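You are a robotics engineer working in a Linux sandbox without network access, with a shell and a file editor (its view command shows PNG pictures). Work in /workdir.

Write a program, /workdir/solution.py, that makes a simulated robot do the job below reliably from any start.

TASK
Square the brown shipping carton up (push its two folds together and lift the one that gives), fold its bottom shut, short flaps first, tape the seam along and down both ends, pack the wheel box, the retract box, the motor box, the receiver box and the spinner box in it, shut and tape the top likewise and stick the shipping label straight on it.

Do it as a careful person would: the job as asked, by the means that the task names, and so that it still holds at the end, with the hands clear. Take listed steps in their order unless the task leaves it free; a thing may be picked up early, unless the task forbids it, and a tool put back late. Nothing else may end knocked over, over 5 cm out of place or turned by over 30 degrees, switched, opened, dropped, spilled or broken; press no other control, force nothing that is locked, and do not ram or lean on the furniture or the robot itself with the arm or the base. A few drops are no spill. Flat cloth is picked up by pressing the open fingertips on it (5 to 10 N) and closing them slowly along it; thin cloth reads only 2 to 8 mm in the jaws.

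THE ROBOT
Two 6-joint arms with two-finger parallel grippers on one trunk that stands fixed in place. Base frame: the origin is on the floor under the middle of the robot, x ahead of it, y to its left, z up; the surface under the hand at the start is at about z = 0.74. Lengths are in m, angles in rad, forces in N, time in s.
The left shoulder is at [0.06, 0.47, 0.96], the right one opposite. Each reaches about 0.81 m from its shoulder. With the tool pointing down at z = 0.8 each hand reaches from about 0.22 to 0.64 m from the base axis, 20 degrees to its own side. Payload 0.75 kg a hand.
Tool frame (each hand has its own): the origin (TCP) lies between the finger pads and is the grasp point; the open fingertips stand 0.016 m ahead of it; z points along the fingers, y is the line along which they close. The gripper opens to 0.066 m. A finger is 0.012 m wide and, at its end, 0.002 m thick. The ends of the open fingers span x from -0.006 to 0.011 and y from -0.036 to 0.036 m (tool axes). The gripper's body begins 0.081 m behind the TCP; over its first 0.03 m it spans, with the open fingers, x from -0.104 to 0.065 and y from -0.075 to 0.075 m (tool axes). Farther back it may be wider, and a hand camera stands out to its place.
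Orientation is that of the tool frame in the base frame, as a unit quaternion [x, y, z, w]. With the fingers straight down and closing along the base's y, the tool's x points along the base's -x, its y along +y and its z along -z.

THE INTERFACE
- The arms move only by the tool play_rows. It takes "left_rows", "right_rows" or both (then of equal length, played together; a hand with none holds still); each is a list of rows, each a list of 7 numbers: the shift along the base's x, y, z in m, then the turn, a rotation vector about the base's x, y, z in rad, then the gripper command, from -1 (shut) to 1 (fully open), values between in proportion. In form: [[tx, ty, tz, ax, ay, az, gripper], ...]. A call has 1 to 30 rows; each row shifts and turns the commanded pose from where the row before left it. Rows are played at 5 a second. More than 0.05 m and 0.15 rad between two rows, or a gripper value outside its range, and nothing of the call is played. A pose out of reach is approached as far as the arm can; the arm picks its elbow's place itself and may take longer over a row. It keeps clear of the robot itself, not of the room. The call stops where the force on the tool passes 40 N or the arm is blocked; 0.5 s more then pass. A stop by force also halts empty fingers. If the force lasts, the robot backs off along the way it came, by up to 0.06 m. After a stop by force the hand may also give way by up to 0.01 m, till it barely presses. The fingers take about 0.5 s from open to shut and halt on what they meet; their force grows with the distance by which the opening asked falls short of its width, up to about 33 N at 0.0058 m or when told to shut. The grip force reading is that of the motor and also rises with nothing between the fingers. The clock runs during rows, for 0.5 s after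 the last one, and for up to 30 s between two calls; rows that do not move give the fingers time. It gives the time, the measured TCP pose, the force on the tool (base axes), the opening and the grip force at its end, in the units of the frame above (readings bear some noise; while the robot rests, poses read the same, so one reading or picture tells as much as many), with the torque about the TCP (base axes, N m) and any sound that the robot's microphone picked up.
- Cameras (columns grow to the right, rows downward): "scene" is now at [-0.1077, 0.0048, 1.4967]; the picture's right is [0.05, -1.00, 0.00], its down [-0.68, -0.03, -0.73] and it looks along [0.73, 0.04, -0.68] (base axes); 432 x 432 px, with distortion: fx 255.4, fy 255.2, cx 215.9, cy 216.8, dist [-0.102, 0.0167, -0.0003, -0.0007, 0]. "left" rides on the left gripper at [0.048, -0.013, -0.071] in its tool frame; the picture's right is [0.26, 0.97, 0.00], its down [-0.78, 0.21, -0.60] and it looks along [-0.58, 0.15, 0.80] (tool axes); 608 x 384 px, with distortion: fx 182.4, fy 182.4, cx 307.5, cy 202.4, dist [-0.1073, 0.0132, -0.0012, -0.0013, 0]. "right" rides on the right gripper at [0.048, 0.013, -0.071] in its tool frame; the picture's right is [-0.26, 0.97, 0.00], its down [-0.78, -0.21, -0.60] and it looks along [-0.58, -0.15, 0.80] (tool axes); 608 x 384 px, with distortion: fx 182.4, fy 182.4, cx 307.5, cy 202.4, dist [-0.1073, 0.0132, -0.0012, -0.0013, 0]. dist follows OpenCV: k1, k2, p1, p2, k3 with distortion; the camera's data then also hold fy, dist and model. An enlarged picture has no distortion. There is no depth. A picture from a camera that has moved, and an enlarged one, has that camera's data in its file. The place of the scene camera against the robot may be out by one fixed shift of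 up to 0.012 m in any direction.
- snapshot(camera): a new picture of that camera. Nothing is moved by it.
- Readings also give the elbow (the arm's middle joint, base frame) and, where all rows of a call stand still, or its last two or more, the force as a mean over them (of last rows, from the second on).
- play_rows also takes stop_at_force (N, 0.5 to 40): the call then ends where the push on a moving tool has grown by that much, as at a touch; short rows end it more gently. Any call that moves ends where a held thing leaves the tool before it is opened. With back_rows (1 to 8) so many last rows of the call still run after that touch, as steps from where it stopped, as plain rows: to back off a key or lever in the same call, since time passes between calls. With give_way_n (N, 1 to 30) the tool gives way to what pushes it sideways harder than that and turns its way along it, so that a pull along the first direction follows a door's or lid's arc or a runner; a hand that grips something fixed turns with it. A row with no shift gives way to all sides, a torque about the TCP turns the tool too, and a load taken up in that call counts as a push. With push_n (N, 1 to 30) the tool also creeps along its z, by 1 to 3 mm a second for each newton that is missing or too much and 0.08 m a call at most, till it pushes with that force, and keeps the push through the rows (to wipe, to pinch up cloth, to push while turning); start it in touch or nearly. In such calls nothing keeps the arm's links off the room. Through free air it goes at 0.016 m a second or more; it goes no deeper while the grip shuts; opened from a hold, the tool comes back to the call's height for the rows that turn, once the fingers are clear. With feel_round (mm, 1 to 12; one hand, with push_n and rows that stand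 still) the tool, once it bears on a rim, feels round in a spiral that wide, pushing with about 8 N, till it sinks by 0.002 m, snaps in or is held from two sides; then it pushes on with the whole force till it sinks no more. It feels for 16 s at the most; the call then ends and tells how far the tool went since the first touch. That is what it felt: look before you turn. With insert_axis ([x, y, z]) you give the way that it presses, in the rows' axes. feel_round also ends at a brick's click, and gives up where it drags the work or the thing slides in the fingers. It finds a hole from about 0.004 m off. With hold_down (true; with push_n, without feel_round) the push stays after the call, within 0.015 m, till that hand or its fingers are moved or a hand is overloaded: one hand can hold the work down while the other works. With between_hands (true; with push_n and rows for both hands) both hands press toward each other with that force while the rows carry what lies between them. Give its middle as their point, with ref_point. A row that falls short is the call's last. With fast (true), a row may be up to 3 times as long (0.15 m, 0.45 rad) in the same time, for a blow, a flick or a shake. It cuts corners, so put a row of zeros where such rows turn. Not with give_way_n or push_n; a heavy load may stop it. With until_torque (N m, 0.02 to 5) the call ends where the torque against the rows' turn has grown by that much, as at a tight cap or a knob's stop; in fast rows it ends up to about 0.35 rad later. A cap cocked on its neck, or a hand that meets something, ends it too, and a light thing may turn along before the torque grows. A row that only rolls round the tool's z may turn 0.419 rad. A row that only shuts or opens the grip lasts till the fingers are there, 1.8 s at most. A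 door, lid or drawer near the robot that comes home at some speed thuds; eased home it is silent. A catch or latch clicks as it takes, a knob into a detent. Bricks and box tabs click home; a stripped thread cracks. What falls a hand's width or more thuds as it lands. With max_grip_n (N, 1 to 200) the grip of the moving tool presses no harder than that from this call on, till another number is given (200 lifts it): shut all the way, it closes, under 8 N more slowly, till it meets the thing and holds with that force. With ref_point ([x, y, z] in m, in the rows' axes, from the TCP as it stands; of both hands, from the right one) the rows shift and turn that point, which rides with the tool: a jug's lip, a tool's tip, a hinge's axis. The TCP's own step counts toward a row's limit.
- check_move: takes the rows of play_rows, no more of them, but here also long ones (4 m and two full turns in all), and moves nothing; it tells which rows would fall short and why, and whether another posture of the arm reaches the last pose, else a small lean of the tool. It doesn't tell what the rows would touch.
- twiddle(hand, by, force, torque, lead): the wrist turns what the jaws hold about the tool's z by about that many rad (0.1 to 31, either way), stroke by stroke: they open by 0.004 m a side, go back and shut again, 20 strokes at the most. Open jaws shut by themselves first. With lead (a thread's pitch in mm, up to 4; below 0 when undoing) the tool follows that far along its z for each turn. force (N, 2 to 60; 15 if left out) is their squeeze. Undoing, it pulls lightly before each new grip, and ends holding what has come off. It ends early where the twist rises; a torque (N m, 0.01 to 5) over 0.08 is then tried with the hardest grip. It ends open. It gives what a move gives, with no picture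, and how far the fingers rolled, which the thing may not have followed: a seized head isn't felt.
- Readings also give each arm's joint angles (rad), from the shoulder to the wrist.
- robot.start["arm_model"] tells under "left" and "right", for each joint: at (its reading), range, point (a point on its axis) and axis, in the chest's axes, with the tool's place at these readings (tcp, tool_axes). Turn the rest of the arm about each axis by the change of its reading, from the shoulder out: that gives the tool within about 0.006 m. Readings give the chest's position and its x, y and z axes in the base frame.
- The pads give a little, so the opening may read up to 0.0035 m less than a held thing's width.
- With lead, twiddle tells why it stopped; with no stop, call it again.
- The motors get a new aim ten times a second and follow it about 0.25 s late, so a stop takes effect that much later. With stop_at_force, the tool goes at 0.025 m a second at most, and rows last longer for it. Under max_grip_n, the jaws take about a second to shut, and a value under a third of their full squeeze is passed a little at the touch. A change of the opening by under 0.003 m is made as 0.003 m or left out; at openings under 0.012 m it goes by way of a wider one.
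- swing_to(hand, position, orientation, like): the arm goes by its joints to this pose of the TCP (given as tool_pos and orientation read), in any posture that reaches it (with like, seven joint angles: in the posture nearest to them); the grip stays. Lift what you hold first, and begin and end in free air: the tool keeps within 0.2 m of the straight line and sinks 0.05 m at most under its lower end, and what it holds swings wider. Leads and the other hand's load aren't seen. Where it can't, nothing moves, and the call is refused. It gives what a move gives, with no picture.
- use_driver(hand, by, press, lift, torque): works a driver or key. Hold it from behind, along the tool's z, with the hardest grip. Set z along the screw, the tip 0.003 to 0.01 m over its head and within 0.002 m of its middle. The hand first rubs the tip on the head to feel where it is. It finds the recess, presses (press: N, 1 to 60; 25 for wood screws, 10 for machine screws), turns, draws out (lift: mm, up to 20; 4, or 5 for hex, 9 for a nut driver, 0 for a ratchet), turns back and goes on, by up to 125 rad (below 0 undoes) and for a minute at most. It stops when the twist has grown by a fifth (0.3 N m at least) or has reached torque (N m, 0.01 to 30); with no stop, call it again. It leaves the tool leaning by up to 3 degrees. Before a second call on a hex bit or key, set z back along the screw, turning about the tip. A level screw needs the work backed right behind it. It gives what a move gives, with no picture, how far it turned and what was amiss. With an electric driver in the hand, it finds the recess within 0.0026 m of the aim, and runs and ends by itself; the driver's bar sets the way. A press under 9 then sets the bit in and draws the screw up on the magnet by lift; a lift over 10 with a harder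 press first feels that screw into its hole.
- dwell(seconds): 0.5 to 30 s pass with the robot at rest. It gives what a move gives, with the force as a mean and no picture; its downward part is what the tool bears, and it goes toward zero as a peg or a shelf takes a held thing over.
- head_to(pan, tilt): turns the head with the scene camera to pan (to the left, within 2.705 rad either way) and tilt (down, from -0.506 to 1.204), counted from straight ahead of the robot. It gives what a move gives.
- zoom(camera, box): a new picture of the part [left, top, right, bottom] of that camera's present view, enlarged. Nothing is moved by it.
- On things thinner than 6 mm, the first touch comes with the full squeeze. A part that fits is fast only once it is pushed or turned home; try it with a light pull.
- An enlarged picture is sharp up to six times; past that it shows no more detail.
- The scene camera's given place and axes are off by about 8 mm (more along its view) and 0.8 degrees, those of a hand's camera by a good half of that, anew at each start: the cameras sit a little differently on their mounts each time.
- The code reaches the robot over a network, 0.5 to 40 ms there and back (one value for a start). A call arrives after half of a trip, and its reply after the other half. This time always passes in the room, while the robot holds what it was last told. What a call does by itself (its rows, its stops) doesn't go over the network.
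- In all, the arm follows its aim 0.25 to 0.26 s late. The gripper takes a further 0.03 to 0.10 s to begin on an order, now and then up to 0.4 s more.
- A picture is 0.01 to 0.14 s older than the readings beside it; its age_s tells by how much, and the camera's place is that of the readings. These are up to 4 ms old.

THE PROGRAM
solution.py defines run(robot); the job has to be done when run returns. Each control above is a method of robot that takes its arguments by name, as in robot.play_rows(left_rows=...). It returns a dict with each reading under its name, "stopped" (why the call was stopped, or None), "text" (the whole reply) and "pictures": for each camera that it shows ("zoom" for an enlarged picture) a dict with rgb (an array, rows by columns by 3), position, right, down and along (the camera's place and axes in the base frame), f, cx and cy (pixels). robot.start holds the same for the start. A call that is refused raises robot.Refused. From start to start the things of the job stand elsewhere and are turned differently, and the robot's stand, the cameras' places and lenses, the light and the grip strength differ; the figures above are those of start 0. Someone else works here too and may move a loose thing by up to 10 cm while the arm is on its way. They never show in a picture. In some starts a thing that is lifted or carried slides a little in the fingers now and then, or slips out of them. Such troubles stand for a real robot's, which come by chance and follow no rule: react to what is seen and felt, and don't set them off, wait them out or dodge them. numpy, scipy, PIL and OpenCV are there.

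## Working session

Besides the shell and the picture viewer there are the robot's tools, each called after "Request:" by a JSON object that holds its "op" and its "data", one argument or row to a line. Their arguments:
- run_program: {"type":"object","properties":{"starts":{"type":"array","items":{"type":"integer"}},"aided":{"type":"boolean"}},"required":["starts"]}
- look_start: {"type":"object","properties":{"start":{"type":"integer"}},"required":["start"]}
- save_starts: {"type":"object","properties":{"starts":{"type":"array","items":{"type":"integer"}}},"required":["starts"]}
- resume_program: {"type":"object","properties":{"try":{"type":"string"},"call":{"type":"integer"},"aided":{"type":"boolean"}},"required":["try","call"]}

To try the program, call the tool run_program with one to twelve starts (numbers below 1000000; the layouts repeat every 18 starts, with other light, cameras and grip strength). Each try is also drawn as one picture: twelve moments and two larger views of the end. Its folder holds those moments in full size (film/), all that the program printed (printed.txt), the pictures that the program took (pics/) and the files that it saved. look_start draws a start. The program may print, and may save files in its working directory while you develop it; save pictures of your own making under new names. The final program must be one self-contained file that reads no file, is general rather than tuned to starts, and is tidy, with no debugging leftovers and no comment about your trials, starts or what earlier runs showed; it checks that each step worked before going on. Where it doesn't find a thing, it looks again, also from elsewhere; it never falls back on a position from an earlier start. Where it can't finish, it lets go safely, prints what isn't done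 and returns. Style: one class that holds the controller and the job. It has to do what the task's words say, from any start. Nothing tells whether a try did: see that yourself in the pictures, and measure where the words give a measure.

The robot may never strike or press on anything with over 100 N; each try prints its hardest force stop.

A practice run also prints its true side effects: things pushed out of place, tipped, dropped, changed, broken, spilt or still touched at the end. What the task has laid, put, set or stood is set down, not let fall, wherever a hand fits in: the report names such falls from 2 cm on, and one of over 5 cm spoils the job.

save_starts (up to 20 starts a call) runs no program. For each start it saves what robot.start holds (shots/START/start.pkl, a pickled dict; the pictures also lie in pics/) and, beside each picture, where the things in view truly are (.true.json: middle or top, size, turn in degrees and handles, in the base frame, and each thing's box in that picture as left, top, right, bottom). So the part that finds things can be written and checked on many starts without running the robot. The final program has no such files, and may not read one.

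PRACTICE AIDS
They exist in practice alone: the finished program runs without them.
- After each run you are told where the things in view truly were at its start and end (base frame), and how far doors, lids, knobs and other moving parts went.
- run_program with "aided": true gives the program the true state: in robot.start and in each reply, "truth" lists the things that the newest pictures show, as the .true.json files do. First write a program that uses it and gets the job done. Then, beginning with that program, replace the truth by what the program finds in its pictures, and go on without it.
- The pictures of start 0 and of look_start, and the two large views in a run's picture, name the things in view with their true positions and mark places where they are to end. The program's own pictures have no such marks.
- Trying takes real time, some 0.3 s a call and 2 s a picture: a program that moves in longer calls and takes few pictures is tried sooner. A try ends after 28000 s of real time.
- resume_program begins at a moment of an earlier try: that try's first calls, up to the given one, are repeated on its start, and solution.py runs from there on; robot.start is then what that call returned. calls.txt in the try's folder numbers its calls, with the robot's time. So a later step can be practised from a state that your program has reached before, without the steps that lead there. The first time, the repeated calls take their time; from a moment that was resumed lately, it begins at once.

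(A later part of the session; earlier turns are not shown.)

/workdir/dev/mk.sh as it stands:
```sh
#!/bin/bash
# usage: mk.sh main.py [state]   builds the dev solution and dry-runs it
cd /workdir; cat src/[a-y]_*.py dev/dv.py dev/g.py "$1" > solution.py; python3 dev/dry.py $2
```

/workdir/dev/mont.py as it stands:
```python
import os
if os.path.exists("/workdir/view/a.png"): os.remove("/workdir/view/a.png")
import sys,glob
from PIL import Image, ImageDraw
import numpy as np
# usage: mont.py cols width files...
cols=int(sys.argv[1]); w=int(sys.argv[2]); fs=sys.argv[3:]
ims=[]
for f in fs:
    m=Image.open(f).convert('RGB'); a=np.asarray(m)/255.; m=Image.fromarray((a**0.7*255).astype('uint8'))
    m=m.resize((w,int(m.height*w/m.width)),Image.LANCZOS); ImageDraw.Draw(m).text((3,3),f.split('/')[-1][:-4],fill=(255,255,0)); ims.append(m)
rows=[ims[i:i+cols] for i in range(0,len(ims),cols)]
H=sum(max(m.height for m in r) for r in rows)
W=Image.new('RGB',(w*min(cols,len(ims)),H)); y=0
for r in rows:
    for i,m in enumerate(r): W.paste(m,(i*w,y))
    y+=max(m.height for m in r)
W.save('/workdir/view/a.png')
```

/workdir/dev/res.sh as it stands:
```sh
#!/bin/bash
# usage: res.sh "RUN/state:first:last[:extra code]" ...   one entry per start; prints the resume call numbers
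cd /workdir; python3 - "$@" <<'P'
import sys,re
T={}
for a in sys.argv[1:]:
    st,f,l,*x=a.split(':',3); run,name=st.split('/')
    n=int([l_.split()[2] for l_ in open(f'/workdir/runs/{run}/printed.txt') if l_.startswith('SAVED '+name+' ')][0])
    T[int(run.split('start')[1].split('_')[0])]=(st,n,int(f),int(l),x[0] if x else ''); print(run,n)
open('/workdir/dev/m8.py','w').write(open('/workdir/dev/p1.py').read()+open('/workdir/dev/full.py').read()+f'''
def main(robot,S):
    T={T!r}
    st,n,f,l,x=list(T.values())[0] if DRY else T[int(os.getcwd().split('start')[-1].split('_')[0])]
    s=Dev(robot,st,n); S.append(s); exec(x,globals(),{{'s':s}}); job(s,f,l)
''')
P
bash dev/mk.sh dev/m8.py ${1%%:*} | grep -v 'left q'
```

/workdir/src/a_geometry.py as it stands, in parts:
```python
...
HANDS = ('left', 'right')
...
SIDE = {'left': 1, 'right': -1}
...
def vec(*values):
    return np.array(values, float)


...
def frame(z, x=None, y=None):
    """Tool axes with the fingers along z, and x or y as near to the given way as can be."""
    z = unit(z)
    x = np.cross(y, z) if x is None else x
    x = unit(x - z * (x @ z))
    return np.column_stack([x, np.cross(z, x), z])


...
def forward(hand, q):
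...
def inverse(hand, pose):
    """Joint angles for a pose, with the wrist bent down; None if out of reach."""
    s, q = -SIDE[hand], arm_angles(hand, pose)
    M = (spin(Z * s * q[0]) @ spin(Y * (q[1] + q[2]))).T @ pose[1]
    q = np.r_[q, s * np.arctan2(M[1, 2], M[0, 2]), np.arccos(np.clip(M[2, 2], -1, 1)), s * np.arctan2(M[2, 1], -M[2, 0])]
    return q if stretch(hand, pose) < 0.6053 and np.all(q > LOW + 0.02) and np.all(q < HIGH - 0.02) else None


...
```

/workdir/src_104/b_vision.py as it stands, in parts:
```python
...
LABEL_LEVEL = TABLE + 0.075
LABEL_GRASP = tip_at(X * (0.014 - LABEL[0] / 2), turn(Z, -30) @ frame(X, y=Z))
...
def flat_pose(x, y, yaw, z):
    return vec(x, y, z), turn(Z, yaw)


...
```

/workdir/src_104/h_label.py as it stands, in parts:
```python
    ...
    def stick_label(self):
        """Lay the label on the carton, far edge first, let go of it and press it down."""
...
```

Request:
{"op": "run_program", "data": {
  "starts": [53,54,55]
}}

```text
start 53: the program ran to its end; ended at 904 s after 788 calls; force stops 0; side effects: none; picture: runs/105_start53/film.png
truly, at the start (base frame, m): wheel box middle [0.505, -0.445, 0.755], turned -90.0 degrees; brown shipping carton inside top [0.415, 0.075, 0.828], turned -86.0 degrees; retract box middle [0.636, -0.419, 0.756], turned -150.0 degrees; motor box middle [0.294, -0.353, 0.76], turned -139.0 degrees; receiver box middle [0.66, -0.156, 0.752], turned -22.0 degrees; spinner box middle [0.678, -0.291, 0.761], turned 34.0 degrees; shipping label middle [0.52, 0.465, 0.815], turned -90.0 degrees; brown shipping carton back bottom flap middle [0.377, -0.097, 0.752], turned to 0.0 degrees (shut 90.0, open 0.0); brown shipping carton back wall middle [0.471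, -0.091, 0.752], turned to 178.0 degrees (shut 90.0, open 0.0); brown shipping carton left bottom flap middle [0.368, 0.108, 0.749], turned to 0.0 degrees (shut 90.0, open 0.0); brown shipping carton front bottom flap middle [0.366, 0.072, 0.742], turned to 0.0 degrees (shut 90.0, open 0.0); brown shipping carton left wall middle [0.457, 0.113, 0.749], turned to 2.0 degrees (shut 90.0, open 0.0); brown shipping carton back top flap middle [0.564, -0.085, 0.752], turned to 0.0 degrees (shut 90.0, open 0.0); brown shipping carton left top flap middle [0.547, 0.119, 0.749], turned to 0.0 degrees (shut 90.0, open 0.0); brown shipping carton front top flap middle [0.553, 0.084, 0.742], turned to 0.0 degrees (shut 90.0, open 0.0); red tape gun middle [0.453, 0.331, 0.769], turned 0.0 degrees
truly, at the end (base frame, m): brown shipping carton middle [0.404, -0.014, 0.792], turned -142.0 degrees; shipping label middle [0.32, 0.086, 0.845], turned -52.0 degrees; red tape gun middle [0.445, 0.336, 0.769], turned 7.0 degrees; brown shipping carton back top flap middle [0.328, 0.092, 0.843], turned to 89.6 degrees (shut 90.0, open 0.0); brown shipping carton left top flap middle [0.413, 0.106, 0.839], turned to 89.7 degrees (shut 90.0, open 0.0); label feeder middle [0.546, 0.465, 0.777], turned -90.0 degrees; brown shipping carton back wall middle [0.301, 0.126, 0.792], turned to 88.0 degrees (shut 90.0, open 0.0); brown shipping carton left wall middle [0.448, 0.131, 0.792], turned to 92.0 degrees (shut 90.0, open 0.0); brown shipping carton front top flap middle [0.377, 0.02, 0.843], turned to 89.6 degrees (shut 90.0, open 0.0); brown shipping carton left bottom flap middle [0.413, 0.106, 0.745], turned to 89.7 degrees (shut 90.0, open 0.0); brown shipping carton right top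 flap middle [0.292, 0.006, 0.839], turned to 89.7 degrees (shut 90.0, open 0.0)
truly, parts that move: brown shipping carton back bottom flap turns from 90 (shut) to 0 (open) degrees: 0 at the start, -12.8 to 90.3 on the way, 90 at the end; brown shipping carton back wall turns from 90 (shut) to 0 (open) degrees: 178 at the start, 74.6 to 178 on the way, 88 at the end; brown shipping carton left bottom flap turns from 90 (shut) to 0 (open) degrees: 0 at the start, -0.2 to 172 on the way, 89.7 at the end; brown shipping carton front bottom flap turns from 90 (shut) to 0 (open) degrees: 0 at the start, -3.4 to 90.3 on the way, 90 at the end; brown shipping carton left wall turns from 90 (shut) to 0 (open) degrees: 2 at the start, 2 to 105.4 on the way, 92 at the end; brown shipping carton back top flap turns from 90 (shut) to 0 (open) degrees: 0 at the start, -36.3 to 90.3 on the way, 89.6 at the end; brown shipping carton left top flap turns from 90 (shut) to 0 (open) degrees: 0 at the start, -1.5 to 93.4 on the way, 89.7 at the end; brown shipping carton front top flap turns from 90 (shut) to 0 (open) degrees: 0 at the start, -40.9 to 90.3 on the way, 89.6 at the end
The carton is packed, taped and labelled.

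start 54: the program ran to its end; ended at 950 s after 804 calls; force stops 1, the hardest at 40 N; side effects: none; picture: runs/105_start54/film.png
truly, at the start (base frame, m): wheel box middle [0.574, -0.255, 0.755], turned 174.0 degrees; brown shipping carton inside top [0.382, 0.096, 0.828], turned -59.0 degrees; retract box middle [0.674, -0.387, 0.756], turned 120.0 degrees; motor box middle [0.35, -0.248, 0.76], turned -6.0 degrees; receiver box middle [0.406, -0.356, 0.752], turned 38.0 degrees; spinner box middle [0.512, -0.379, 0.761], turned -54.0 degrees; shipping label middle [0.515, 0.472, 0.815], turned -88.0 degrees; brown shipping carton back bottom flap middle [0.427, -0.076, 0.752], turned to 0.0 degrees (shut 90.0, open 0.0); brown shipping carton left bottom flap middle [0.325, 0.102, 0.749], turned to 0.0 degrees (shut 90.0, open 0.0); brown shipping carton back wall middle [0.507, -0.027, 0.752], turned to 178.0 degrees (shut 90.0, open 0.0); brown shipping carton front bottom flap middle [0.339, 0.07, 0.742], turned to 0.0 degrees (shut 90.0, open 0.0); brown shipping carton left wall middle [0.402, 0.149, 0.749], turned to 2.0 degrees (shut 90.0, open 0.0); brown shipping carton left top flap middle [0.479, 0.195, 0.749], turned to 0.0 degrees (shut 90.0, open 0.0); brown shipping carton back top flap middle [0.588, 0.021, 0.752], turned to 0.0 degrees (shut 90.0, open 0.0); brown shipping carton front top flap middle [0.501, 0.167, 0.742], turned to 0.0 degrees (shut 90.0, open 0.0); red tape gun middle [0.454, 0.33, 0.769], turned 0.0 degrees
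truly, at the end (base frame, m): brown shipping carton middle [0.413, -0.012, 0.792], turned -142.0 degrees; shipping label middle [0.328, 0.088, 0.845], turned -52.0 degrees; red tape gun middle [0.453, 0.342, 0.769], turned 6.0 degrees; brown shipping carton back top flap middle [0.337, 0.094, 0.843], turned to 89.5 degrees (shut 90.0, open 0.0); brown shipping carton left top flap middle [0.422, 0.108, 0.839], turned to 89.7 degrees (shut 90.0, open 0.0); label feeder middle [0.541, 0.473, 0.777], turned -88.0 degrees; brown shipping carton back wall middle [0.31, 0.128, 0.792], turned to 88.1 degrees (shut 90.0, open 0.0); brown shipping carton left wall middle [0.457, 0.134, 0.792], turned to 91.9 degrees (shut 90.0, open 0.0); brown shipping carton front top flap middle [0.386, 0.022, 0.843], turned to 89.7 degrees (shut 90.0, open 0.0); brown shipping carton left bottom flap middle [0.422, 0.108, 0.745], turned to 89.7 degrees (shut 90.0, open 0.0); brown shipping carton right top flap middle [0.301, 0.008, 0.839], turned to 90.4 degrees (shut 90.0, open 0.0)
truly, parts that move: brown shipping carton back bottom flap turns from 90 (shut) to 0 (open) degrees: 0 at the start, -22.6 to 90.3 on the way, 90 at the end; brown shipping carton left bottom flap turns from 90 (shut) to 0 (open) degrees: 0 at the start, -1 to 172 on the way, 89.7 at the end; brown shipping carton back wall turns from 90 (shut) to 0 (open) degrees: 178 at the start, 76.4 to 178 on the way, 88.1 at the end; brown shipping carton front bottom flap turns from 90 (shut) to 0 (open) degrees: 0 at the start, -3.3 to 90.3 on the way, 90 at the end; brown shipping carton left wall turns from 90 (shut) to 0 (open) degrees: 2 at the start, 2 to 103.6 on the way, 91.9 at the end; brown shipping carton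 left top flap turns from 90 (shut) to 0 (open) degrees: 0 at the start, -1.5 to 93.4 on the way, 89.7 at the end; brown shipping carton back top flap turns from 90 (shut) to 0 (open) degrees: 0 at the start, -37.7 to 90.3 on the way, 89.5 at the end; brown shipping carton front top flap turns from 90 (shut) to 0 (open) degrees: 0 at the start, -38.3 to 90.3 on the way, 89.7 at the end
Trouble: a move was cut short (stopped in row 4 (left hand): the force on the tool passed its limit at 40 N (the readings are from after the stop); the commanded pose is now the measured one).
The carton is packed, taped and labelled.

start 55: the program ran to its end; ended at 844 s after 728 calls; force stops 1, the hardest at 40 N; side effects: ship label is still touched; spares carton right is still touched; picture: runs/105_start55/film.png
truly, at the start (base frame, m): wheel box middle [0.37, -0.4, 0.755], turned -113.0 degrees; brown shipping carton inside top [0.287, 0.048, 0.828], turned -81.0 degrees; retract box middle [0.528, -0.247, 0.756], turned 24.0 degrees; motor box middle [0.321, -0.295, 0.76], turned 160.0 degrees; receiver box middle [0.419, -0.266, 0.752], turned 126.0 degrees; spinner box middle [0.481, -0.389, 0.761], turned -28.0 degrees; shipping label middle [0.458, 0.476, 0.815], turned -93.0 degrees; brown shipping carton left wall middle [0.325, 0.09, 0.749], turned to 2.0 degrees (shut 90.0, open 0.0); brown shipping carton left top flap middle [0.414, 0.103, 0.749], turned to 0.0 degrees (shut 90.0, open 0.0); brown shipping carton back wall middle [0.357, -0.113, 0.752], turned to 178.0 degrees (shut 90.0, open 0.0); brown shipping carton left bottom flap middle [0.237, 0.076, 0.749], turned to 0.0 degrees (shut 90.0, open 0.0); brown shipping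 carton front top flap middle [0.424, 0.069, 0.742], turned to 0.0 degrees (shut 90.0, open 0.0); brown shipping carton back bottom flap middle [0.264, -0.127, 0.752], turned to 0.0 degrees (shut 90.0, open 0.0); brown shipping carton back top flap middle [0.449, -0.099, 0.752], turned to 0.0 degrees (shut 90.0, open 0.0); brown shipping carton front bottom flap middle [0.238, 0.041, 0.742], turned to 0.0 degrees (shut 90.0, open 0.0); red tape gun middle [0.467, 0.309, 0.769], turned 3.0 degrees
truly, at the end (base frame, m): brown shipping carton middle [0.368, -0.085, 0.792], turned -146.0 degrees; shipping label middle [0.291, 0.395, 1.001], turned -91.0 degrees; red tape gun middle [0.463, 0.314, 0.769], turned 5.0 degrees; label feeder middle [0.484, 0.475, 0.777], turned -93.0 degrees; brown shipping carton front top flap middle [0.343, -0.049, 0.843], turned to 89.7 degrees (shut 90.0, open 0.0); brown shipping carton right top flap middle [0.257, -0.057, 0.839], turned to 90.7 degrees (shut 90.0, open 0.0); brown shipping carton left top flap middle [0.386, 0.034, 0.839], turned to 89.7 degrees (shut 90.0, open 0.0); brown shipping carton back top flap middle [0.299, 0.026, 0.844], turned to 89.4 degrees (shut 90.0, open 0.0); brown shipping carton back wall middle [0.275, 0.062, 0.792], turned to 88.2 degrees (shut 90.0, open 0.0); brown shipping carton right wall middle [0.22, -0.08, 0.792], turned to 91.8 degrees (shut 90.0, open 0.0); brown shipping carton left wall middle [0.422, 0.057, 0.792], turned to 91.8 degrees (shut 90.0, open 0.0)
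truly, parts that move: brown shipping carton left wall turns from 90 (shut) to 0 (open) degrees: 2 at the start, 2 to 102.8 on the way, 91.8 at the end; brown shipping carton left top flap turns from 90 (shut) to 0 (open) degrees: 0 at the start, -1.4 to 93.3 on the way, 89.7 at the end; brown shipping carton back wall turns from 90 (shut) to 0 (open) degrees: 178 at the start, 77.2 to 178 on the way, 88.2 at the end; brown shipping carton left bottom flap turns from 90 (shut) to 0 (open) degrees: 0 at the start, -0.4 to 168.6 on the way, 89.7 at the end; brown shipping carton front top flap turns from 90 (shut) to 0 (open) degrees: 0 at the start, -39.3 to 90.3 on the way, 89.7 at the end; brown shipping carton back bottom flap turns from 90 (shut) to 0 (open) degrees: 0 at the start, -20.7 to 90.3 on the way, 90 at the end; brown shipping carton back top flap turns from 90 (shut) to 0 (open) degrees: 0 at the start, -40.6 to 90.3 on the way, 89.4 at the end; brown shipping carton front bottom flap turns from 90 (shut) to 0 (open) degrees: 0 at the start, -3.4 to 90.3 on the way, 90 at the end
Trouble: a move was cut short (stopped in row 15 (left hand): the force on the tool passed its limit at 40 N (the readings are from after the stop); the commanded pose is now the measured one).
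Trouble: the label is not found.
Trouble: the label is not found.
Trouble: the label is not found.
Not done: sticking the label on.
```

```bash
cd /workdir; ls runs | tail -4
```

```text
104_start52
105_start53
105_start54
105_start55
```

View /workdir/runs/105_start55/film.png

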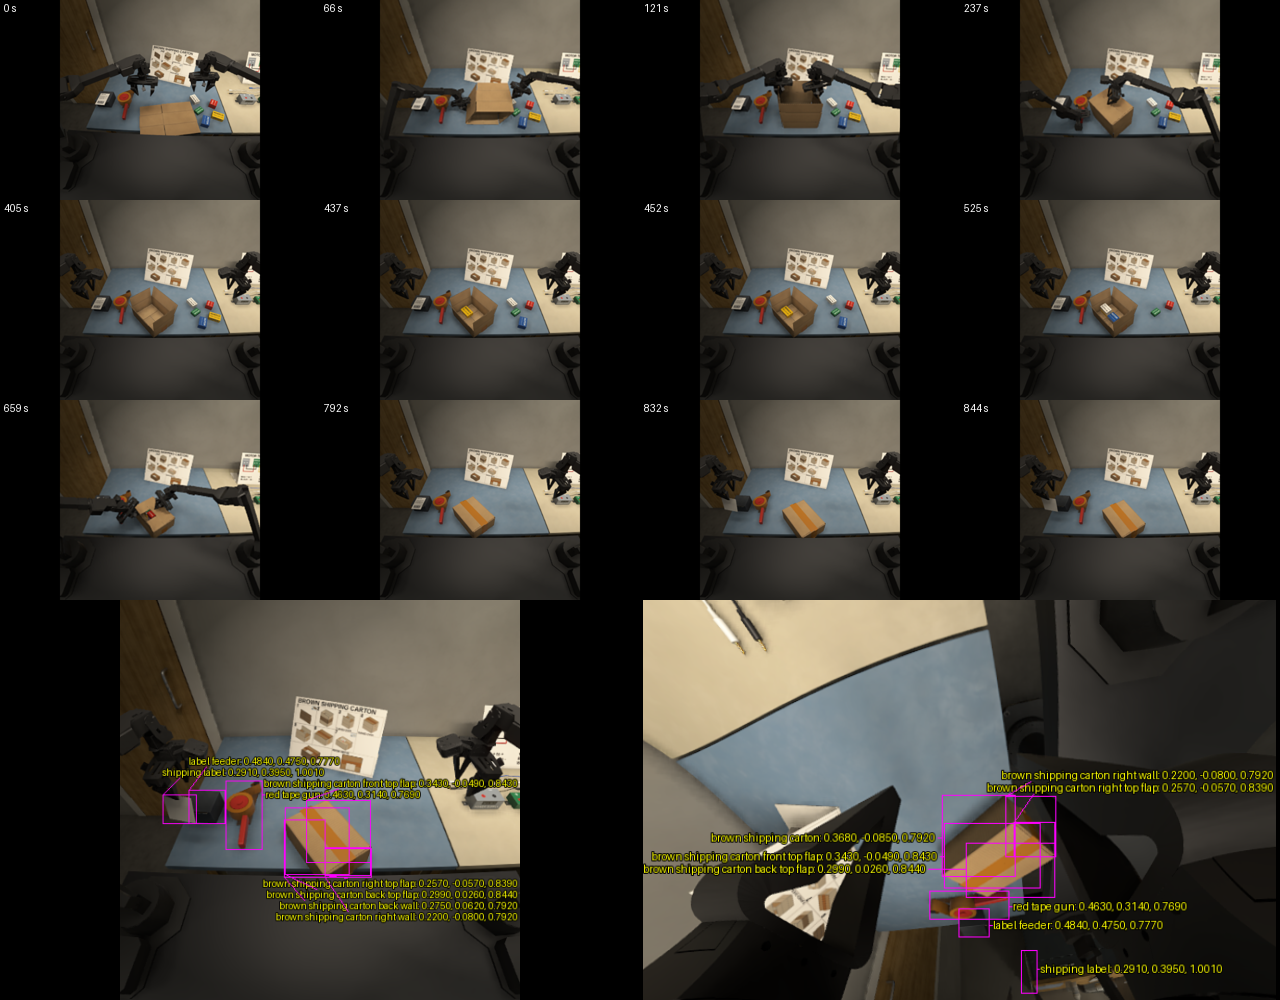

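```bash
cd /workdir; cat src/h_label.py; ls runs/105_start55; tail -75 runs/105_start55/calls.txt | cut -c1-150 | head -50
```

```text
    # The label

    def fit_label(self, view, guesses, spread):
        return self.locate([(CUBE[None] * LABEL, ['label'])], [whitened(view)], lambda x: flat_pose(*x), guesses, spread, dark=-1)

    def label_on_feeder(self, camera):
        """The label's pose on its feeder, x away from the robot; None if it is not seen there."""
        for x, y in self.patches(self.look(camera), 'label', LABEL_LEVEL, 0.045)[:6]:
            if np.linalg.norm(vec(x, y) - shoulder('left')[:2]) < 0.7:
                guesses = [vec(x, y, yaw, LABEL_LEVEL) for yaw in (-30, 0, 30)]
                view = self.look(camera, vec(x, y, LABEL_LEVEL), 0.22)
                place, quality = self.fit_label(view, guesses, vec(0.015, 0.015, 12, 0.0001))
                if quality > 0.65:
                    return flat_pose(*place[:2], wrap(place[2], 180), place[3])
        return None

    def find_label(self):
        if lay := self.label_on_feeder('scene') or self.label_on_feeder('left'):
            return lay
        raise RuntimeError('the label is not found')

    def take_label(self):
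        """Pinch the end of the label that stands out from the feeder and draw it off, the wrist clear of the trunk."""
        def hand(back, rise=0.0):
            p, R = compose(lay, LABEL_GRASP)
            return tip_at(p + R @ Z * TIP - R @ Z * back + Z * rise, turn(R @ X, np.interp(p[0], [0.42, 0.48], [23, 12])) @ R)

        lay = self.find_label()
        self.jaws['left'] = -0.2
        for _ in range(4):
            self.travel(left=hand(0.035, 0.12))
            last, lay = lay, self.find_label()
            if np.linalg.norm(lay[0] - last[0]) < 0.02:
                break
        self.glide(left=hand(0.035))
        self.settle('left')
        self.glide(0.01, left=hand(0))
        self.settle('left')
        self.grip(5, left=-1)
        away = -lay[1] @ X * np.clip(lay[0][0] - 0.38, 0.03, 0.1)
        self.glide(0.01, left=[shifted(hand(0), away * share + Z * rise) for share, rise in ((1, 0.005), (1.1, 0.04), (1.1, 0.09))])
        self.rise(1.0, 'left')

    def label_pose(self, grasp, arc, slope, rise=0.0, back=0.0):
        """The left hand's pose for the label, taut and `arc` degrees up from its far edge's place on the left flap."""
        c, d, W = self.axes()
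        free = LABEL[0] - 0.015
        spot = c + d * (LABEL[0] / 2 - free * cos(arc) - back) + W * 0.043 + Z * (self.top() + free * sin(arc) + rise)
        return compose((spot, turn(Z, self.place[2]) @ turn(Y, slope)), shifted(grasp, X * (free - LABEL[0] / 2)))

    def feel_label(self):
        """The hand's pose on the label, as the scene camera sees it."""
        def pose_of(x):
            pinch = placed(LABEL_GRASP, Z * TIP)
            return compose(invert(LABEL_GRASP), (pinch + vec(*x[:2], 0) - turn(Z, x[2]) @ pinch, turn(Z, x[2])))

        def draw(x):
            return [project(view, placed(compose(hand, pose_of(x)), label_solids(x[3])))]

        hand = self.pose('left')
        view = whitened(self.look('scene', placed(hand, Z * 0.05), 0.22))
        likes, guess, spread = [likeness(view, 'label')], vec(0, 0, 0, 16), vec(0.003, 0.003, 4, 3)
        x, quality = fit(draw, overlay(draw, guess, spread, likes)[0], guess, spread, [view], likes, (10, 6, 3))
        if quality < 0.3 and self.label_on_feeder('scene'):
            raise RuntimeError('the label has stayed on its feeder')
        return invert(pose_of(x)) if quality > 0.3 else LABEL_GRASP

    def stick_label(self):
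        """Lay the label on the carton, far edge first, let go of it and press it down."""
        def tips(along, rise):
            c, d, W = self.axes()
            return tip_at(c + d * along + W * 0.043 + Z * (self.top() + rise), leaning(-d * 10, x=d), 0.003)

        self.take_label()
        self.hover(lambda: {'left': self.label_pose(LABEL_GRASP, 33, 22, 0.03)})
        self.settle('left')
        grasp = self.feel_label()
        self.glide(0.006, left=self.label_pose(grasp, 33, 22, 0.015))
        self.settle('left', within=0.0015)
        self.glide(0.006, left=[self.label_pose(grasp, *stage) for stage in ((33, 22), (22, 32), (11, 42, 0, -0.002))])
        self.grip(left=-0.6)
        self.glide(0.005, left=[self.label_pose(grasp, 11, 42, -0.004, back) for back in (0.02, 0.045)])
        self.rise(self.top() + 0.1, 'left')
        self.park('left')
        self.survey()
        self.travel(left=tips(0.04, 0.05))
        for along in (0.042, 0, -0.042):
            self.glide(0.015, left=tips(along, 0.012))
            self.glide(0.008, {'left': -Z * 7}, left=[tips(along, 0)] * 3)
            self.glide(0.015, left=tips(along, 0.02))
        self.rise(self.top() + 0.1, 'left')
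        self.park('left')
        self.survey()
        c, d, W = self.axes()
        guess = np.r_[(c + W * 0.043)[:2], self.place[2], self.top()]
        place, quality = self.fit_label(self.look('scene', self.middle(), 0.35), [guess], vec(0.01, 0.01, 6, 0.0001))
        if quality < 0.6 or abs(place[2] - self.place[2]) > 6:
            raise RuntimeError('the label does not lie flat and straight')
calls.txt
film
film.png
pics
printed.txt
solution.py
654 760.6 s play_rows
655 763.6 s play_rows
656 764.5 s play_rows
657 770.1 s play_rows
658 774.6 s play_rows
659 778.2 s play_rows
660 778.9 s play_rows
661 780.0 s play_rows
662 781.4 s play_rows
663 783.1 s play_rows
664 786.9 s play_rows
665 786.9 s snapshot
666 786.9 s zoom
667 787.1 s zoom
668 787.1 s zoom
669 787.1 s zoom
670 789.7 s play_rows
671 789.7 s zoom
672 792.1 s play_rows
673 792.1 s zoom
674 792.1 s snapshot
675 792.2 s zoom
676 798.8 s play_rows
677 802.3 s play_rows
678 802.4 s snapshot
679 802.4 s zoom
680 804.0 s play_rows
681 804.7 s play_rows
682 806.1 s play_rows
683 807.8 s play_rows
684 810.3 s play_rows
685 811.5 s play_rows
686 818.0 s play_rows
687 822.0 s play_rows
688 823.3 s play_rows
689 824.8 s play_rows
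690 825.6 s play_rows
691 829.1 s play_rows
692 829.9 s swing_to
693 829.9 s zoom
694 829.9 s zoom
695 830.0 s zoom
696 831.5 s zoom
697 831.5 s zoom
698 831.6 s zoom
699 831.9 s snapshot
700 831.9 s zoom
701 832.0 s snapshot
702 833.1 s play_rows
703 833.9 s play_rows
```

```bash
cd /workdir; grep -n -A16 'def hover' src/e_carton.py; cat dev/dry.py; sed -n 20,167p src/a_geometry.py | grep -n -A14 'def inverse\|def arm_angles\|def within_reach'; ls runs/105_start55/pics | tail -32 | grep png | tr '\n' ' '
```

```text
19:    def hover(self, poses):
20-        """Bring the hands to the poses that the function gives, anew if the carton has been moved meanwhile."""
21-        for _ in range(4):
22-            self.travel(**poses())
23-            if self.survey(['scene']) < 0.012:
24-                return
25-        raise RuntimeError('the carton does not stay in its place')
26-
27-    def slide_flat(self, goal):
28-        """Press two fingertips on the flat carton and slide it, the tips trailing."""
29-        def spots(place):
30-            return {h: vec(*place[:2], TABLE + 0.01) + heading(place[2]) * 0.13 * SIDE[h] for h in HANDS}
31-
32-        def ways():
33-            return {h: unit(spots(goal)[h] - spots(self.place)[h]) for h in HANDS}
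34-
35-        def tips(place, rise):
# kinematic dry run of solution.py: ideal tracking, static truth
import sys,runpy,pickle,numpy as np,os
sys.path.insert(0,'/workdir/dev'); import base
from scipy.spatial.transform import Rotation as Rot
from scipy.spatial import cKDTree
os.makedirs('/tmp/dry_start5',exist_ok=True); os.chdir('/tmp/dry_start5')
G=runpy.run_path('/workdir/solution.py'); ik,fk,margin=base.ik,base.fk,base.margin
class Mock:
    Refused=RuntimeError
    def __init__(m,path):
        st=pickle.load(open('/workdir/shots/5/start.pkl','rb')); m.pics=st['pictures']; m.r={k:v for k,v in st.items()}; d={}
        if path: d=pickle.load(open('/workdir/runs/'+path+'.state','rb')); m.r.update(d.get('r',d.get('now')))
        globals()['d0']=d; m.start=dict(m.r); m.n=d.get('n',0); m.worst=(9,0)
        m.aim=d.get('aim') or {h:(np.array(m.r[h+'_tool_pos']),Rot.from_quat(m.r[h+'_orientation']).as_matrix()) for h in('left','right')}
    def rep(m,**k): m.n+=1; return dict(m.r,text='',stopped=None,**k)
    def put(m,h,p,R,near=None):
        m.aim[h]=p,R
        q=np.delete(m.r[h+'_joint angles'],2) if near is None else near; c=ik(h,p,R)
        if not c: P('DRY unreachable',m.n,h,p); return
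        q2=min(c,key=lambda x:np.abs(x-q).sum())
        if margin(q2)<0.03 or (near is None and np.abs(q2-q).max()>0.7): P('DRY',m.n,h,'q',q.round(2),q2.round(2))
        m.r[h+'_joint angles']=list(np.insert(q2,2,0)); m.r[h+'_tool_pos']=list(p); m.r[h+'_orientation']=list(Rot.from_matrix(R).as_quat())
    def check(m):
        Q={h:base.armpts(h,np.delete(m.r[h+'_joint angles'],2)+(d0.get('bias') or {h:0})[h],m.r[h+'_finger_gap']) for h in('left','right')}
        d=cKDTree(Q['left']).query(Q['right'])[0].min()
        if d<0.025 and (m.worst[0]>d+0.005 or m.worst[1]<m.n-3): P('DRY near',m.n,round(d,3)); m.worst=(d,m.n)
    def play_rows(m,**k):
        for i in range(30):
            for h,r in [(h,k[h+'_rows'][i]) for h in('left','right') if len(k.get(h+'_rows',[]))>i]:
                if np.linalg.norm(r[:3])>0.05 or np.linalg.norm(r[3:6])>0.15: P('DRY long row',m.n,h,np.round(r,3))
                m.put(h,m.aim[h][0]+r[:3],Rot.from_rotvec(r[3:6]).as_matrix()@m.aim[h][1])
                m.r[h+'_finger_gap']=max(0.004,(r[6]+1)*0.033)
                m.check()
        return m.rep()
    def swing_to(m,hand,position,orientation,like): m.put(hand,np.array(position),Rot.from_quat(orientation).as_matrix(),np.delete(like,2)); return m.rep()
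    def snapshot(m,camera): return dict(m.rep(),pictures={camera:m.pics[camera]})
    def zoom(m,camera,box): return dict(m.rep(),pictures={'zoom':m.pics[camera]})
    def __getattr__(m,n): return lambda **k:m.rep()
import builtins; P=builtins.print
builtins.print=lambda *a,**k: P(*a,**k) if a and str(a[0]).startswith('DRY') else None
m=Mock(sys.argv[1] if len(sys.argv)>1 else None); G['main'].__globals__['learn_off']=True
G['Packer'].learn_load=lambda s,h:None
G['run'](m); P('dry ok',m.n)
80:def within_reach(hand, pose, most=0.595):
81-    """The pose, drawn level towards the shoulder as far as need be."""
82-    out = placed(pose, -Z * 0.2) - shoulder(hand)
83-    share = np.sqrt(most**2 - out[2] ** 2) / np.linalg.norm(out[:2])
84-    return shifted(pose, out * vec(1, 1, 0) * min(share - 1, 0))
85-
86-
87-def forward(hand, q):
88-    s = -SIDE[hand]
89-    R = spin(Z * s * q[0]) @ spin(Y * q[1])
90-    p = shoulder(hand) + R @ vec(0.0596, 0, 0.3)
91-    R = R @ spin(Y * q[2])
92-    p = p + R[:, 2] * 0.3
93-    R = R @ spin(Z * s * q[3]) @ spin(Y * q[4]) @ spin(Z * s * q[5])
94-    return p + R[:, 2] * 0.2, R
--
97:def arm_angles(hand, pose):
98-    """The three joint angles that bring the wrist to its place for a pose, or towards it."""
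99-    upper, kink = np.hypot(0.0596, 0.3), np.arctan2(0.0596, 0.3)
100-    w = placed(pose, -Z * 0.2) - shoulder(hand)
101-    d = np.clip(np.linalg.norm(w), 0.05, upper + 0.2995)
102-    return vec(-SIDE[hand] * np.arctan2(w[1], w[0]),
103-               np.arctan2(np.hypot(w[0], w[1]), w[2]) - np.arccos((upper**2 + d * d - 0.09) / (2 * upper * d)) - kink,
104-               np.pi - np.arccos((upper**2 + 0.09 - d * d) / (0.6 * upper)) + kink)
105-
106-
107:def inverse(hand, pose):
108-    """Joint angles for a pose, with the wrist bent down; None if out of reach."""
109-    s, q = -SIDE[hand], arm_angles(hand, pose)
110-    M = (spin(Z * s * q[0]) @ spin(Y * (q[1] + q[2]))).T @ pose[1]
111-    q = np.r_[q, s * np.arctan2(M[1, 2], M[0, 2]), np.arccos(np.clip(M[2, 2], -1, 1)), s * np.arctan2(M[2, 1], -M[2, 0])]
112-    return q if stretch(hand, pose) < 0.6053 and np.all(q > LOW + 0.02) and np.all(q < HIGH - 0.02) else None
113-
114-
115-def offset(a, b):
116-    """Shift and turn from pose a to pose b."""
117-    return np.r_[b[0] - a[0], rotvec_of(b[1] @ a[1].T)]
118-
119-
120-def jacobian(hand, q):
121-    here = forward(hand, q)
754_zoom.png 755_zoom.png 756_zoom.png 757_zoom.png 758_scene.png 759_zoom.png 760_left.png 764_zoom.png 765_zoom.png 766_zoom.png 767_zoom.png 768_zoom.png 769_zoom.png 770_scene.png 771_zoom.png 772_left.png 
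```

```bash
cd /workdir; cat > dev/lab.py <<'E'
import sys,numpy as np
src=''.join(open(f'/workdir/src/{f}').read() for f in sorted(__import__('os').listdir('/workdir/src')) if f.endswith('.py'))
exec(src)
np.set_printoptions(precision=2,suppress=True,linewidth=150)
class Sim(Packer):
    def __init__(s,lay,place):
        s.bias={h:np.zeros(6) for h in HANDS}; s.trim={h:np.zeros(6) for h in HANDS}; s.jaws={h:1 for h in HANDS}
        s.goal={h:inverse(h,(vec(0.33,0.38*SIDE[h],1.06),frame(-Z,x=Y*SIDE[h]))) for h in HANDS}; s.lay=lay; s.stance='upright'; s.place=place; s.log=[]; s.adrift=set(); s.tag=''
    def drive(s,paths,push={},again=4):
        for q in paths['left']: s.log.append((s.tag,s.goal['left'],q)); s.goal['left']=q
        s.tag=sys._getframe(2).f_lineno
    def find_label(s): return s.lay
    def settle(s,*a,**k): pass
    def grip(s,*a,**k): pass
    def survey(s,*a,**k): return 0
    def joints(s,h): return s.goal[h]
    def feel_label(s): return LABEL_GRASP
    def look(s,*a): return None
    def fit_label(s,*a): return vec(0,0,s.place[2],0),1
if __name__=='__main__':
    s=Sim(flat_pose(float(sys.argv[1]),float(sys.argv[2]),float(sys.argv[3]),LABEL_LEVEL),vec(0.35,0.056,38,90)); s.stick_label()
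    for i,(t,a,q) in enumerate(s.log):
        if np.abs(q-a).max()>0.3 or i%4==0: print(i,t,q,forward('left',q)[0]*1e3, 'JUMP' if np.abs(q-a).max()>0.3 else '')
E
python3 dev/lab.py 0.458 0.476 -3 | head -40
```

```text
0  [ 0.3  -0.24  1.84  0.03  1.54 -1.17] [ 331.04  379.26 1057.41] 
4  [ 0.21 -0.23  1.88  0.17  1.5  -0.87] [ 334.33  377.19 1046.85] 
8  [ 0.12 -0.23  1.93  0.3   1.46 -0.56] [ 336.61  376.45 1036.09] 
12  [ 0.03 -0.22  1.99  0.44  1.42 -0.26] [ 338.6   377.09 1025.33] 
16  [-0.06 -0.21  2.06  0.58  1.38  0.04] [ 341.12  379.43 1014.77] 
20  [-0.15 -0.2   2.14  0.71  1.34  0.35] [ 344.83  384.06 1004.54] 
24  [-0.24 -0.19  2.22  0.85  1.3   0.65] [350.07 391.83 994.61] 
28  [-0.33 -0.17  2.3   0.98  1.26  0.96] [356.63 403.59 984.82] 
32  [-0.42 -0.15  2.37  1.12  1.21  1.26] [363.74 420.01 974.92] 
36  [-0.51 -0.12  2.45  1.25  1.17  1.57] [370.1  441.4  964.75] 
40  [-0.59 -0.1   2.52  1.39  1.13  1.87] [373.81 467.27 953.21] 
44  [-0.68 -0.08  2.59  1.52  1.09  2.18] [374.16 497.42 943.91] 
48 1650 [-0.71  0.33  2.63  1.78  1.12  1.77] [373.35 505.33 851.25] 
52 1654 [-0.59  0.48  2.57  1.94  1.14  1.66] [395.37 491.04 821.25] 
56 1656 [-0.64  0.47  2.64  1.91  1.16  1.6 ] [373.5  487.8  823.13] 
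60 1656 [-0.79  0.45  2.74  1.8   1.18  1.52] [334.55 489.84 825.63] 
64 1656 [-0.86  0.29  2.79  1.68  1.16  1.63] [318.97 490.66 852.5 ] 
68 1656 [-0.87  0.05  2.81  1.57  1.15  1.89] [317.02 490.76 891.25] 
72 1660 [-0.87 -0.45  2.69  1.32  1.23  2.54] [317.02 490.76 991.25] 
76 1661 [-0.66 -0.43  2.57  1.09  1.24  2.39] [312.55 453.64 986.71] 
80 1661 [-0.45 -0.38  2.45  0.85  1.25  2.24] [305.06 429.42 978.78] 
84 1661 [-0.24 -0.33  2.34  0.62  1.27  2.1 ] [300.32 415.14 969.63] 
88 1661 [-0.03 -0.26  2.24  0.39  1.28  1.95] [301.58 405.91 960.8 ] 
92 1661 [ 0.17 -0.18  2.15  0.15  1.29  1.8 ] [309.62 396.21 953.31] 
96 1661 [ 0.38 -0.1   2.08 -0.08  1.3   1.65] [323.15 380.7  947.8 ] 
100 1661 [ 0.59 -0.01  2.02 -0.31  1.32  1.51] [339.21 354.51 944.5 ] 
104 1661 [ 0.8   0.09  1.97 -0.55  1.33  1.36] [353.   313.47 943.17] 
108 1661 [ 1.01  0.2   1.92 -0.78  1.34  1.21] [357.6  255.03 942.92] 
112 1661 [ 1.22  0.32  1.87 -1.02  1.35  1.06] [344.04 179.86 942.35] 
116 1661 [ 1.43  0.45  1.81 -1.25  1.37  0.92] [302.81  93.7  939.92] 
120 795 [ 1.48  0.51  1.8  -1.32  1.36  0.92] [287.24  71.68 923.88] 
124 1697 [ 1.47  0.54  1.81 -1.29  1.31  0.97] [285.24  70.13 904.04] 
128 1697 [ 1.44  0.49  1.84 -1.19  1.12  1.02] [280.3   66.26 883.61] 
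132 1699 [ 1.46  0.5   1.82 -1.15  1.09  1.03] [269.41  57.76 875.83] 
136 1699 [ 1.5   0.52  1.78 -1.12  1.13  1.03] [254.6   46.18 874.23] 
140 1701 [ 1.53  0.46  1.71 -1.06  1.2   0.92] [242.78  36.95 914.23] 
144 1702 [ 1.28  0.27  1.71 -0.82  1.31  0.42] [311.21 119.35 971.3 ] 
148 1702 [ 0.96  0.1   1.75 -0.55  1.39 -0.14] [ 353.68  227.55 1000.9 ] 
152 1702 [ 0.64 -0.08  1.78 -0.27  1.47 -0.69] [ 354.69  316.87 1030.4 ] 
156 1702 [ 0.32 -0.25  1.84  0.    1.55 -1.25] [ 330.  380. 1060.] 
```

```bash
cd /workdir/runs/105_start55; ls pics | grep png | tail -48 | tr '\n' ' '; ls film; cat pics/758_scene.json | head -c 600
```

```text
570_zoom.png 636_zoom.png 637_zoom.png 638_zoom.png 640_zoom.png 648_zoom.png 650_scene.png 651_zoom.png 653_zoom.png 667_zoom.png 712_scene.png 713_zoom.png 714_zoom.png 715_zoom.png 716_zoom.png 718_zoom.png 720_zoom.png 721_scene.png 722_zoom.png 725_scene.png 726_zoom.png 740_zoom.png 741_zoom.png 742_zoom.png 743_zoom.png 744_zoom.png 745_zoom.png 746_scene.png 747_zoom.png 748_left.png 752_zoom.png 753_zoom.png 754_zoom.png 755_zoom.png 756_zoom.png 757_zoom.png 758_scene.png 759_zoom.png 760_left.png 764_zoom.png 765_zoom.png 766_zoom.png 767_zoom.png 768_zoom.png 769_zoom.png 770_scene.png 771_zoom.png 772_left.png 00_0s.png
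01_66s.png
02_121s.png
03_237s.png
04_405s.png
05_437s.png
06_452s.png
07_525s.png
08_659s.png
09_792s.png
10_832s.png
11_844s.png
{"position": [-0.114, 0.0001, 1.487], "right": [0.0013, -1.0, 0.0], "down": [-0.7508, -0.001, -0.6605], "along": [0.6605, 0.0009, -0.7508], "f": 255.9, "cx": 215.9, "cy": 216.8, "fy": 255.6, "dist": [-0.102, 0.0167, -0.0003, -0.0007, 0], "model": "radial", "age_s": 0.117}
```

```bash
cd /workdir; R=runs/105_start55/pics; python3 dev/mont.py 3 420 $R/713_zoom.png $R/720_zoom.png $R/721_scene.png $R/725_scene.png $R/740_zoom.png $R/746_scene.png
```

```text
(no output)
```

View /workdir/view/a.png

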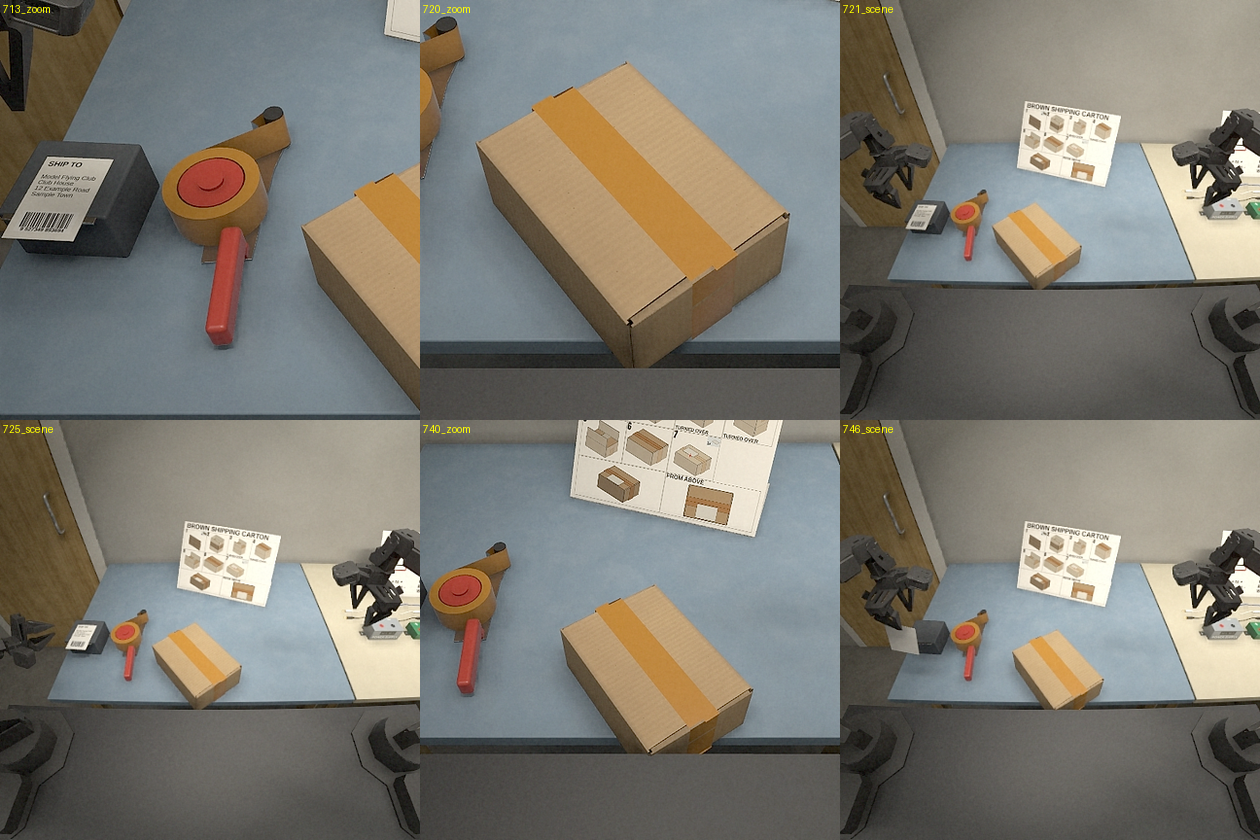

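```bash
cd /workdir; grep SAVED runs/100_start55/printed.txt | tail -4; cat dev/dv.py
```

```text
SAVED 23hold 764 t 949
SAVED 24hold 842 t 1058
SAVED 25tape 913 t 1162
SAVED 26hold 925 t 1179

import os, pickle, traceback, time
from PIL import Image
np.set_printoptions(precision=3, suppress=True, linewidth=200)
DRY='dry' in os.getcwd()
def variant(): return int(os.getcwd().split('start')[-1].split('_')[0].split('/')[0])//18
def I(v,k=1): return ','.join(f'{x*k:.0f}' for x in v)
def _drawn(view,drawing):
    o=(np.clip(view['rgb'],0,1)*255).astype(np.uint8).copy()
    for s in drawing: cv2.polylines(o,[cv2.convexHull((np.clip(s,-1e4,1e4)*16).astype(np.int32))],True,(0,255,0),1,cv2.LINE_AA,4)
    return o
_fit=fit; _K=[0]; LASTQ=[1]
def fit(draw,x,guess,spread,views,likes,reaches):
    if DRY: return guess.copy(),1.0
    x,q=_fit(draw,x,guess,spread,views,likes,reaches); _K[0]+=1; LASTQ[0]=q
    ims=[_drawn(v,d) for v,d in list(zip(views,draw(x)))[:3]]
    Image.fromarray(np.hstack([cv2.resize(m,(m.shape[1]*384//m.shape[0],384)) for m in ims])).save(f'fit{_K[0]:03d}.jpg',quality=90)
    return x,q
if DRY: overlay=lambda draw,guess,spread,likes:(guess.copy(),1)
class Dev(Packer):
    def __init__(s,robot,state=None,n=0):
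        s.n=n; s.log=[]; s.v={}; s.last=robot.start; s.T={}; s.verbose=False; s.tracing=''
        Packer.__init__(s,robot)
        if state:
            if '_start' not in state: state=state.replace('/','_start%s/'%('5' if DRY else os.getcwd().split('start')[-1].split('_')[0]))
            d=pickle.load(open('/workdir/runs/'+state+'.state','rb')); now=s.now; s.__dict__.update(d); s.now=s.now if DRY else now
    def call(s,name,**k):
        r=Packer.call(s,name,**k); s.heard+='rip snap' if DRY else ''; s.n+=1; s.last=r
        if r.get('truth'): s.T.update({t['name'].replace('brown shipping carton ',''):dict(t,n=s.n) for t in r['truth']})
        if name=='play_rows': s.log.append((s.n,dict(s.aim),dict(s.goal),{k:v for k,v in r.items() if k not in('pictures','text','truth')}))
        ex=[l for l in r['text'].split('\n') if not l.startswith(('stops so far','clock','left_','right_','chest','head pan','left joints allow','right joints allow','picture','zoom','camera')) and 'times; it has' not in l and l.strip() not in ('','taken')]
        if ex and name not in('zoom','snapshot'): print(f'  <{s.n} {name}>',' / '.join(ex).replace('out of reach, approached as far as the arm can','OOR')[:200])
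        if s.tracing and name=='play_rows':
            s.show('',[h for h in HANDS if h+'_rows' in k])
            if s.tracing!='-': s.flaps(only=s.tracing,snap=True)
        return r
    def save(s,name):
        d={k:v for k,v in s.__dict__.items() if k not in('robot','log','last','tracing','verbose') and not callable(v)}; d['now']={k:v for k,v in s.now.items() if k!='pictures'}
        pickle.dump(d,open(name+'.state','wb')); print('SAVED',name,s.n,'t',round(s.now['clock']))
    def show(s,tag='',hands=HANDS):
        o=f'[{s.n}] {tag}'
        for h in hands:
            m=s.miss(h); o+=f' | {h[0]} p {I(s.pose(h)[0],1e3)} e {I(m[:3],1e3)} r {I(np.degrees(m[3:]))}'+(f' T {I(s.trim[h],1e3)}' if abs(s.trim[h]).max()>0.03 else '')+f' g {s.gap(h)*1e3:.0f}'
        print(o)
    def peek(s,P,size,name,cam='scene'):
        v=s.look(cam,P,size)
        if not DRY: Image.fromarray((np.clip(v['rgb'],0,1)*255).astype(np.uint8)).save(name+'.png'); pickle.dump(dict(v,hsv=None,truth=s.last.get('truth')),open(name+'.pkl','wb'))
        return v
    def true_carton(s):
        ok=lambda k:k in s.T and s.T[k]['n']>=s.n-2
        for a,b in(('front wall','back wall'),('left wall','right wall')):
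            if ok(a) and ok(b): return f" true {I((vec(*s.T[a]['centre'])+s.T[b]['centre'])/2,1e3)} yaw {s.T.get('inside',{}).get('yaw',0)+180:.0f}"
        return f" in {I(s.T['inside']['top'],1e3)} yaw {s.T['inside']['yaw']+180:.0f}" if ok('inside') else ''
    def flaps(s,tag='',snap=False,only='flap'):
        if snap: s.look('scene')
        o='   '+str(tag)+':'
        for k,t in sorted(s.T.items()):
            if 'now' in t and (only in k or k=='left wall') and (abs(t['now'])>2 or k=='front bottom flap') and t['n']>=s.n-3: o+=' '+''.join(w[0] if w!='back' else 'k' for w in k.split())+f"={t['now']:.0f}"
        print(o+s.true_carton())
    def survey(s,cameras=CAMERAS,**k):
        try: return Packer.survey(s,cameras,**k)
        finally: s.flaps(f'[{s.n}] f{_K[0]} see{len(cameras)} q{LASTQ[0]:.2f} {I(s.place*vec(1e3,1e3,1,1))} u {I(s.upper)}')
    def balance(s,v): return v if DRY else Packer.balance(s,v)
    def adjust(s,v):
        q=Packer.adjust(s,v); print('calib',round(q,2),I(s.place*vec(1e3,1e3,1,1)),'|',' | '.join(I(s.bias[h],1e3) for h in HANDS),'|',I(s.slip['scene'],1e3),s.true_carton()); return q
    def roll(s,*marks,**k):
        for m in marks:
            r=Packer.roll(s,m,**k)
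            if s.verbose: gunline(s,I(m),True)
        return r
    def thing(s,name,tag=''):
        t=s.T.get(name); print('   ',tag,name,{k:v for k,v in t.items() if k in('centre','top','yaw','tilt')} if t else None); return t
def run(robot):
    S=[]
    try: main(robot,S)
    except Exception: print(('DRY ' if DRY else '')+traceback.format_exc()[-(900 if DRY else 500):])
    if S and not DRY: pickle.dump(S[0].log,open('log2.pkl','wb'))
    print(' '*3000)
```

```bash
cd /workdir; bash dev/res.sh "100_start55/25tape:17:18:s.n=673; s.gun=s.gun_home=None; s.place=vec(.35,.056,38,90); s.upper=np.ones(4)*90; s.goal={h:s.joints(h) for h in HANDS}; s.aim={h:s.reading(h) for h in HANDS}; s.relax(*HANDS); s.jaws=dict(left=1,right=1); [s.swing(h,(vec(0.33, 0.38 * SIDE[h], 1.06), frame(-Z, x=Y * SIDE[h]))) for h in HANDS]; s.survey(); s.tracing='-'"
```

```text
100_start55 913
dry ok 956
```

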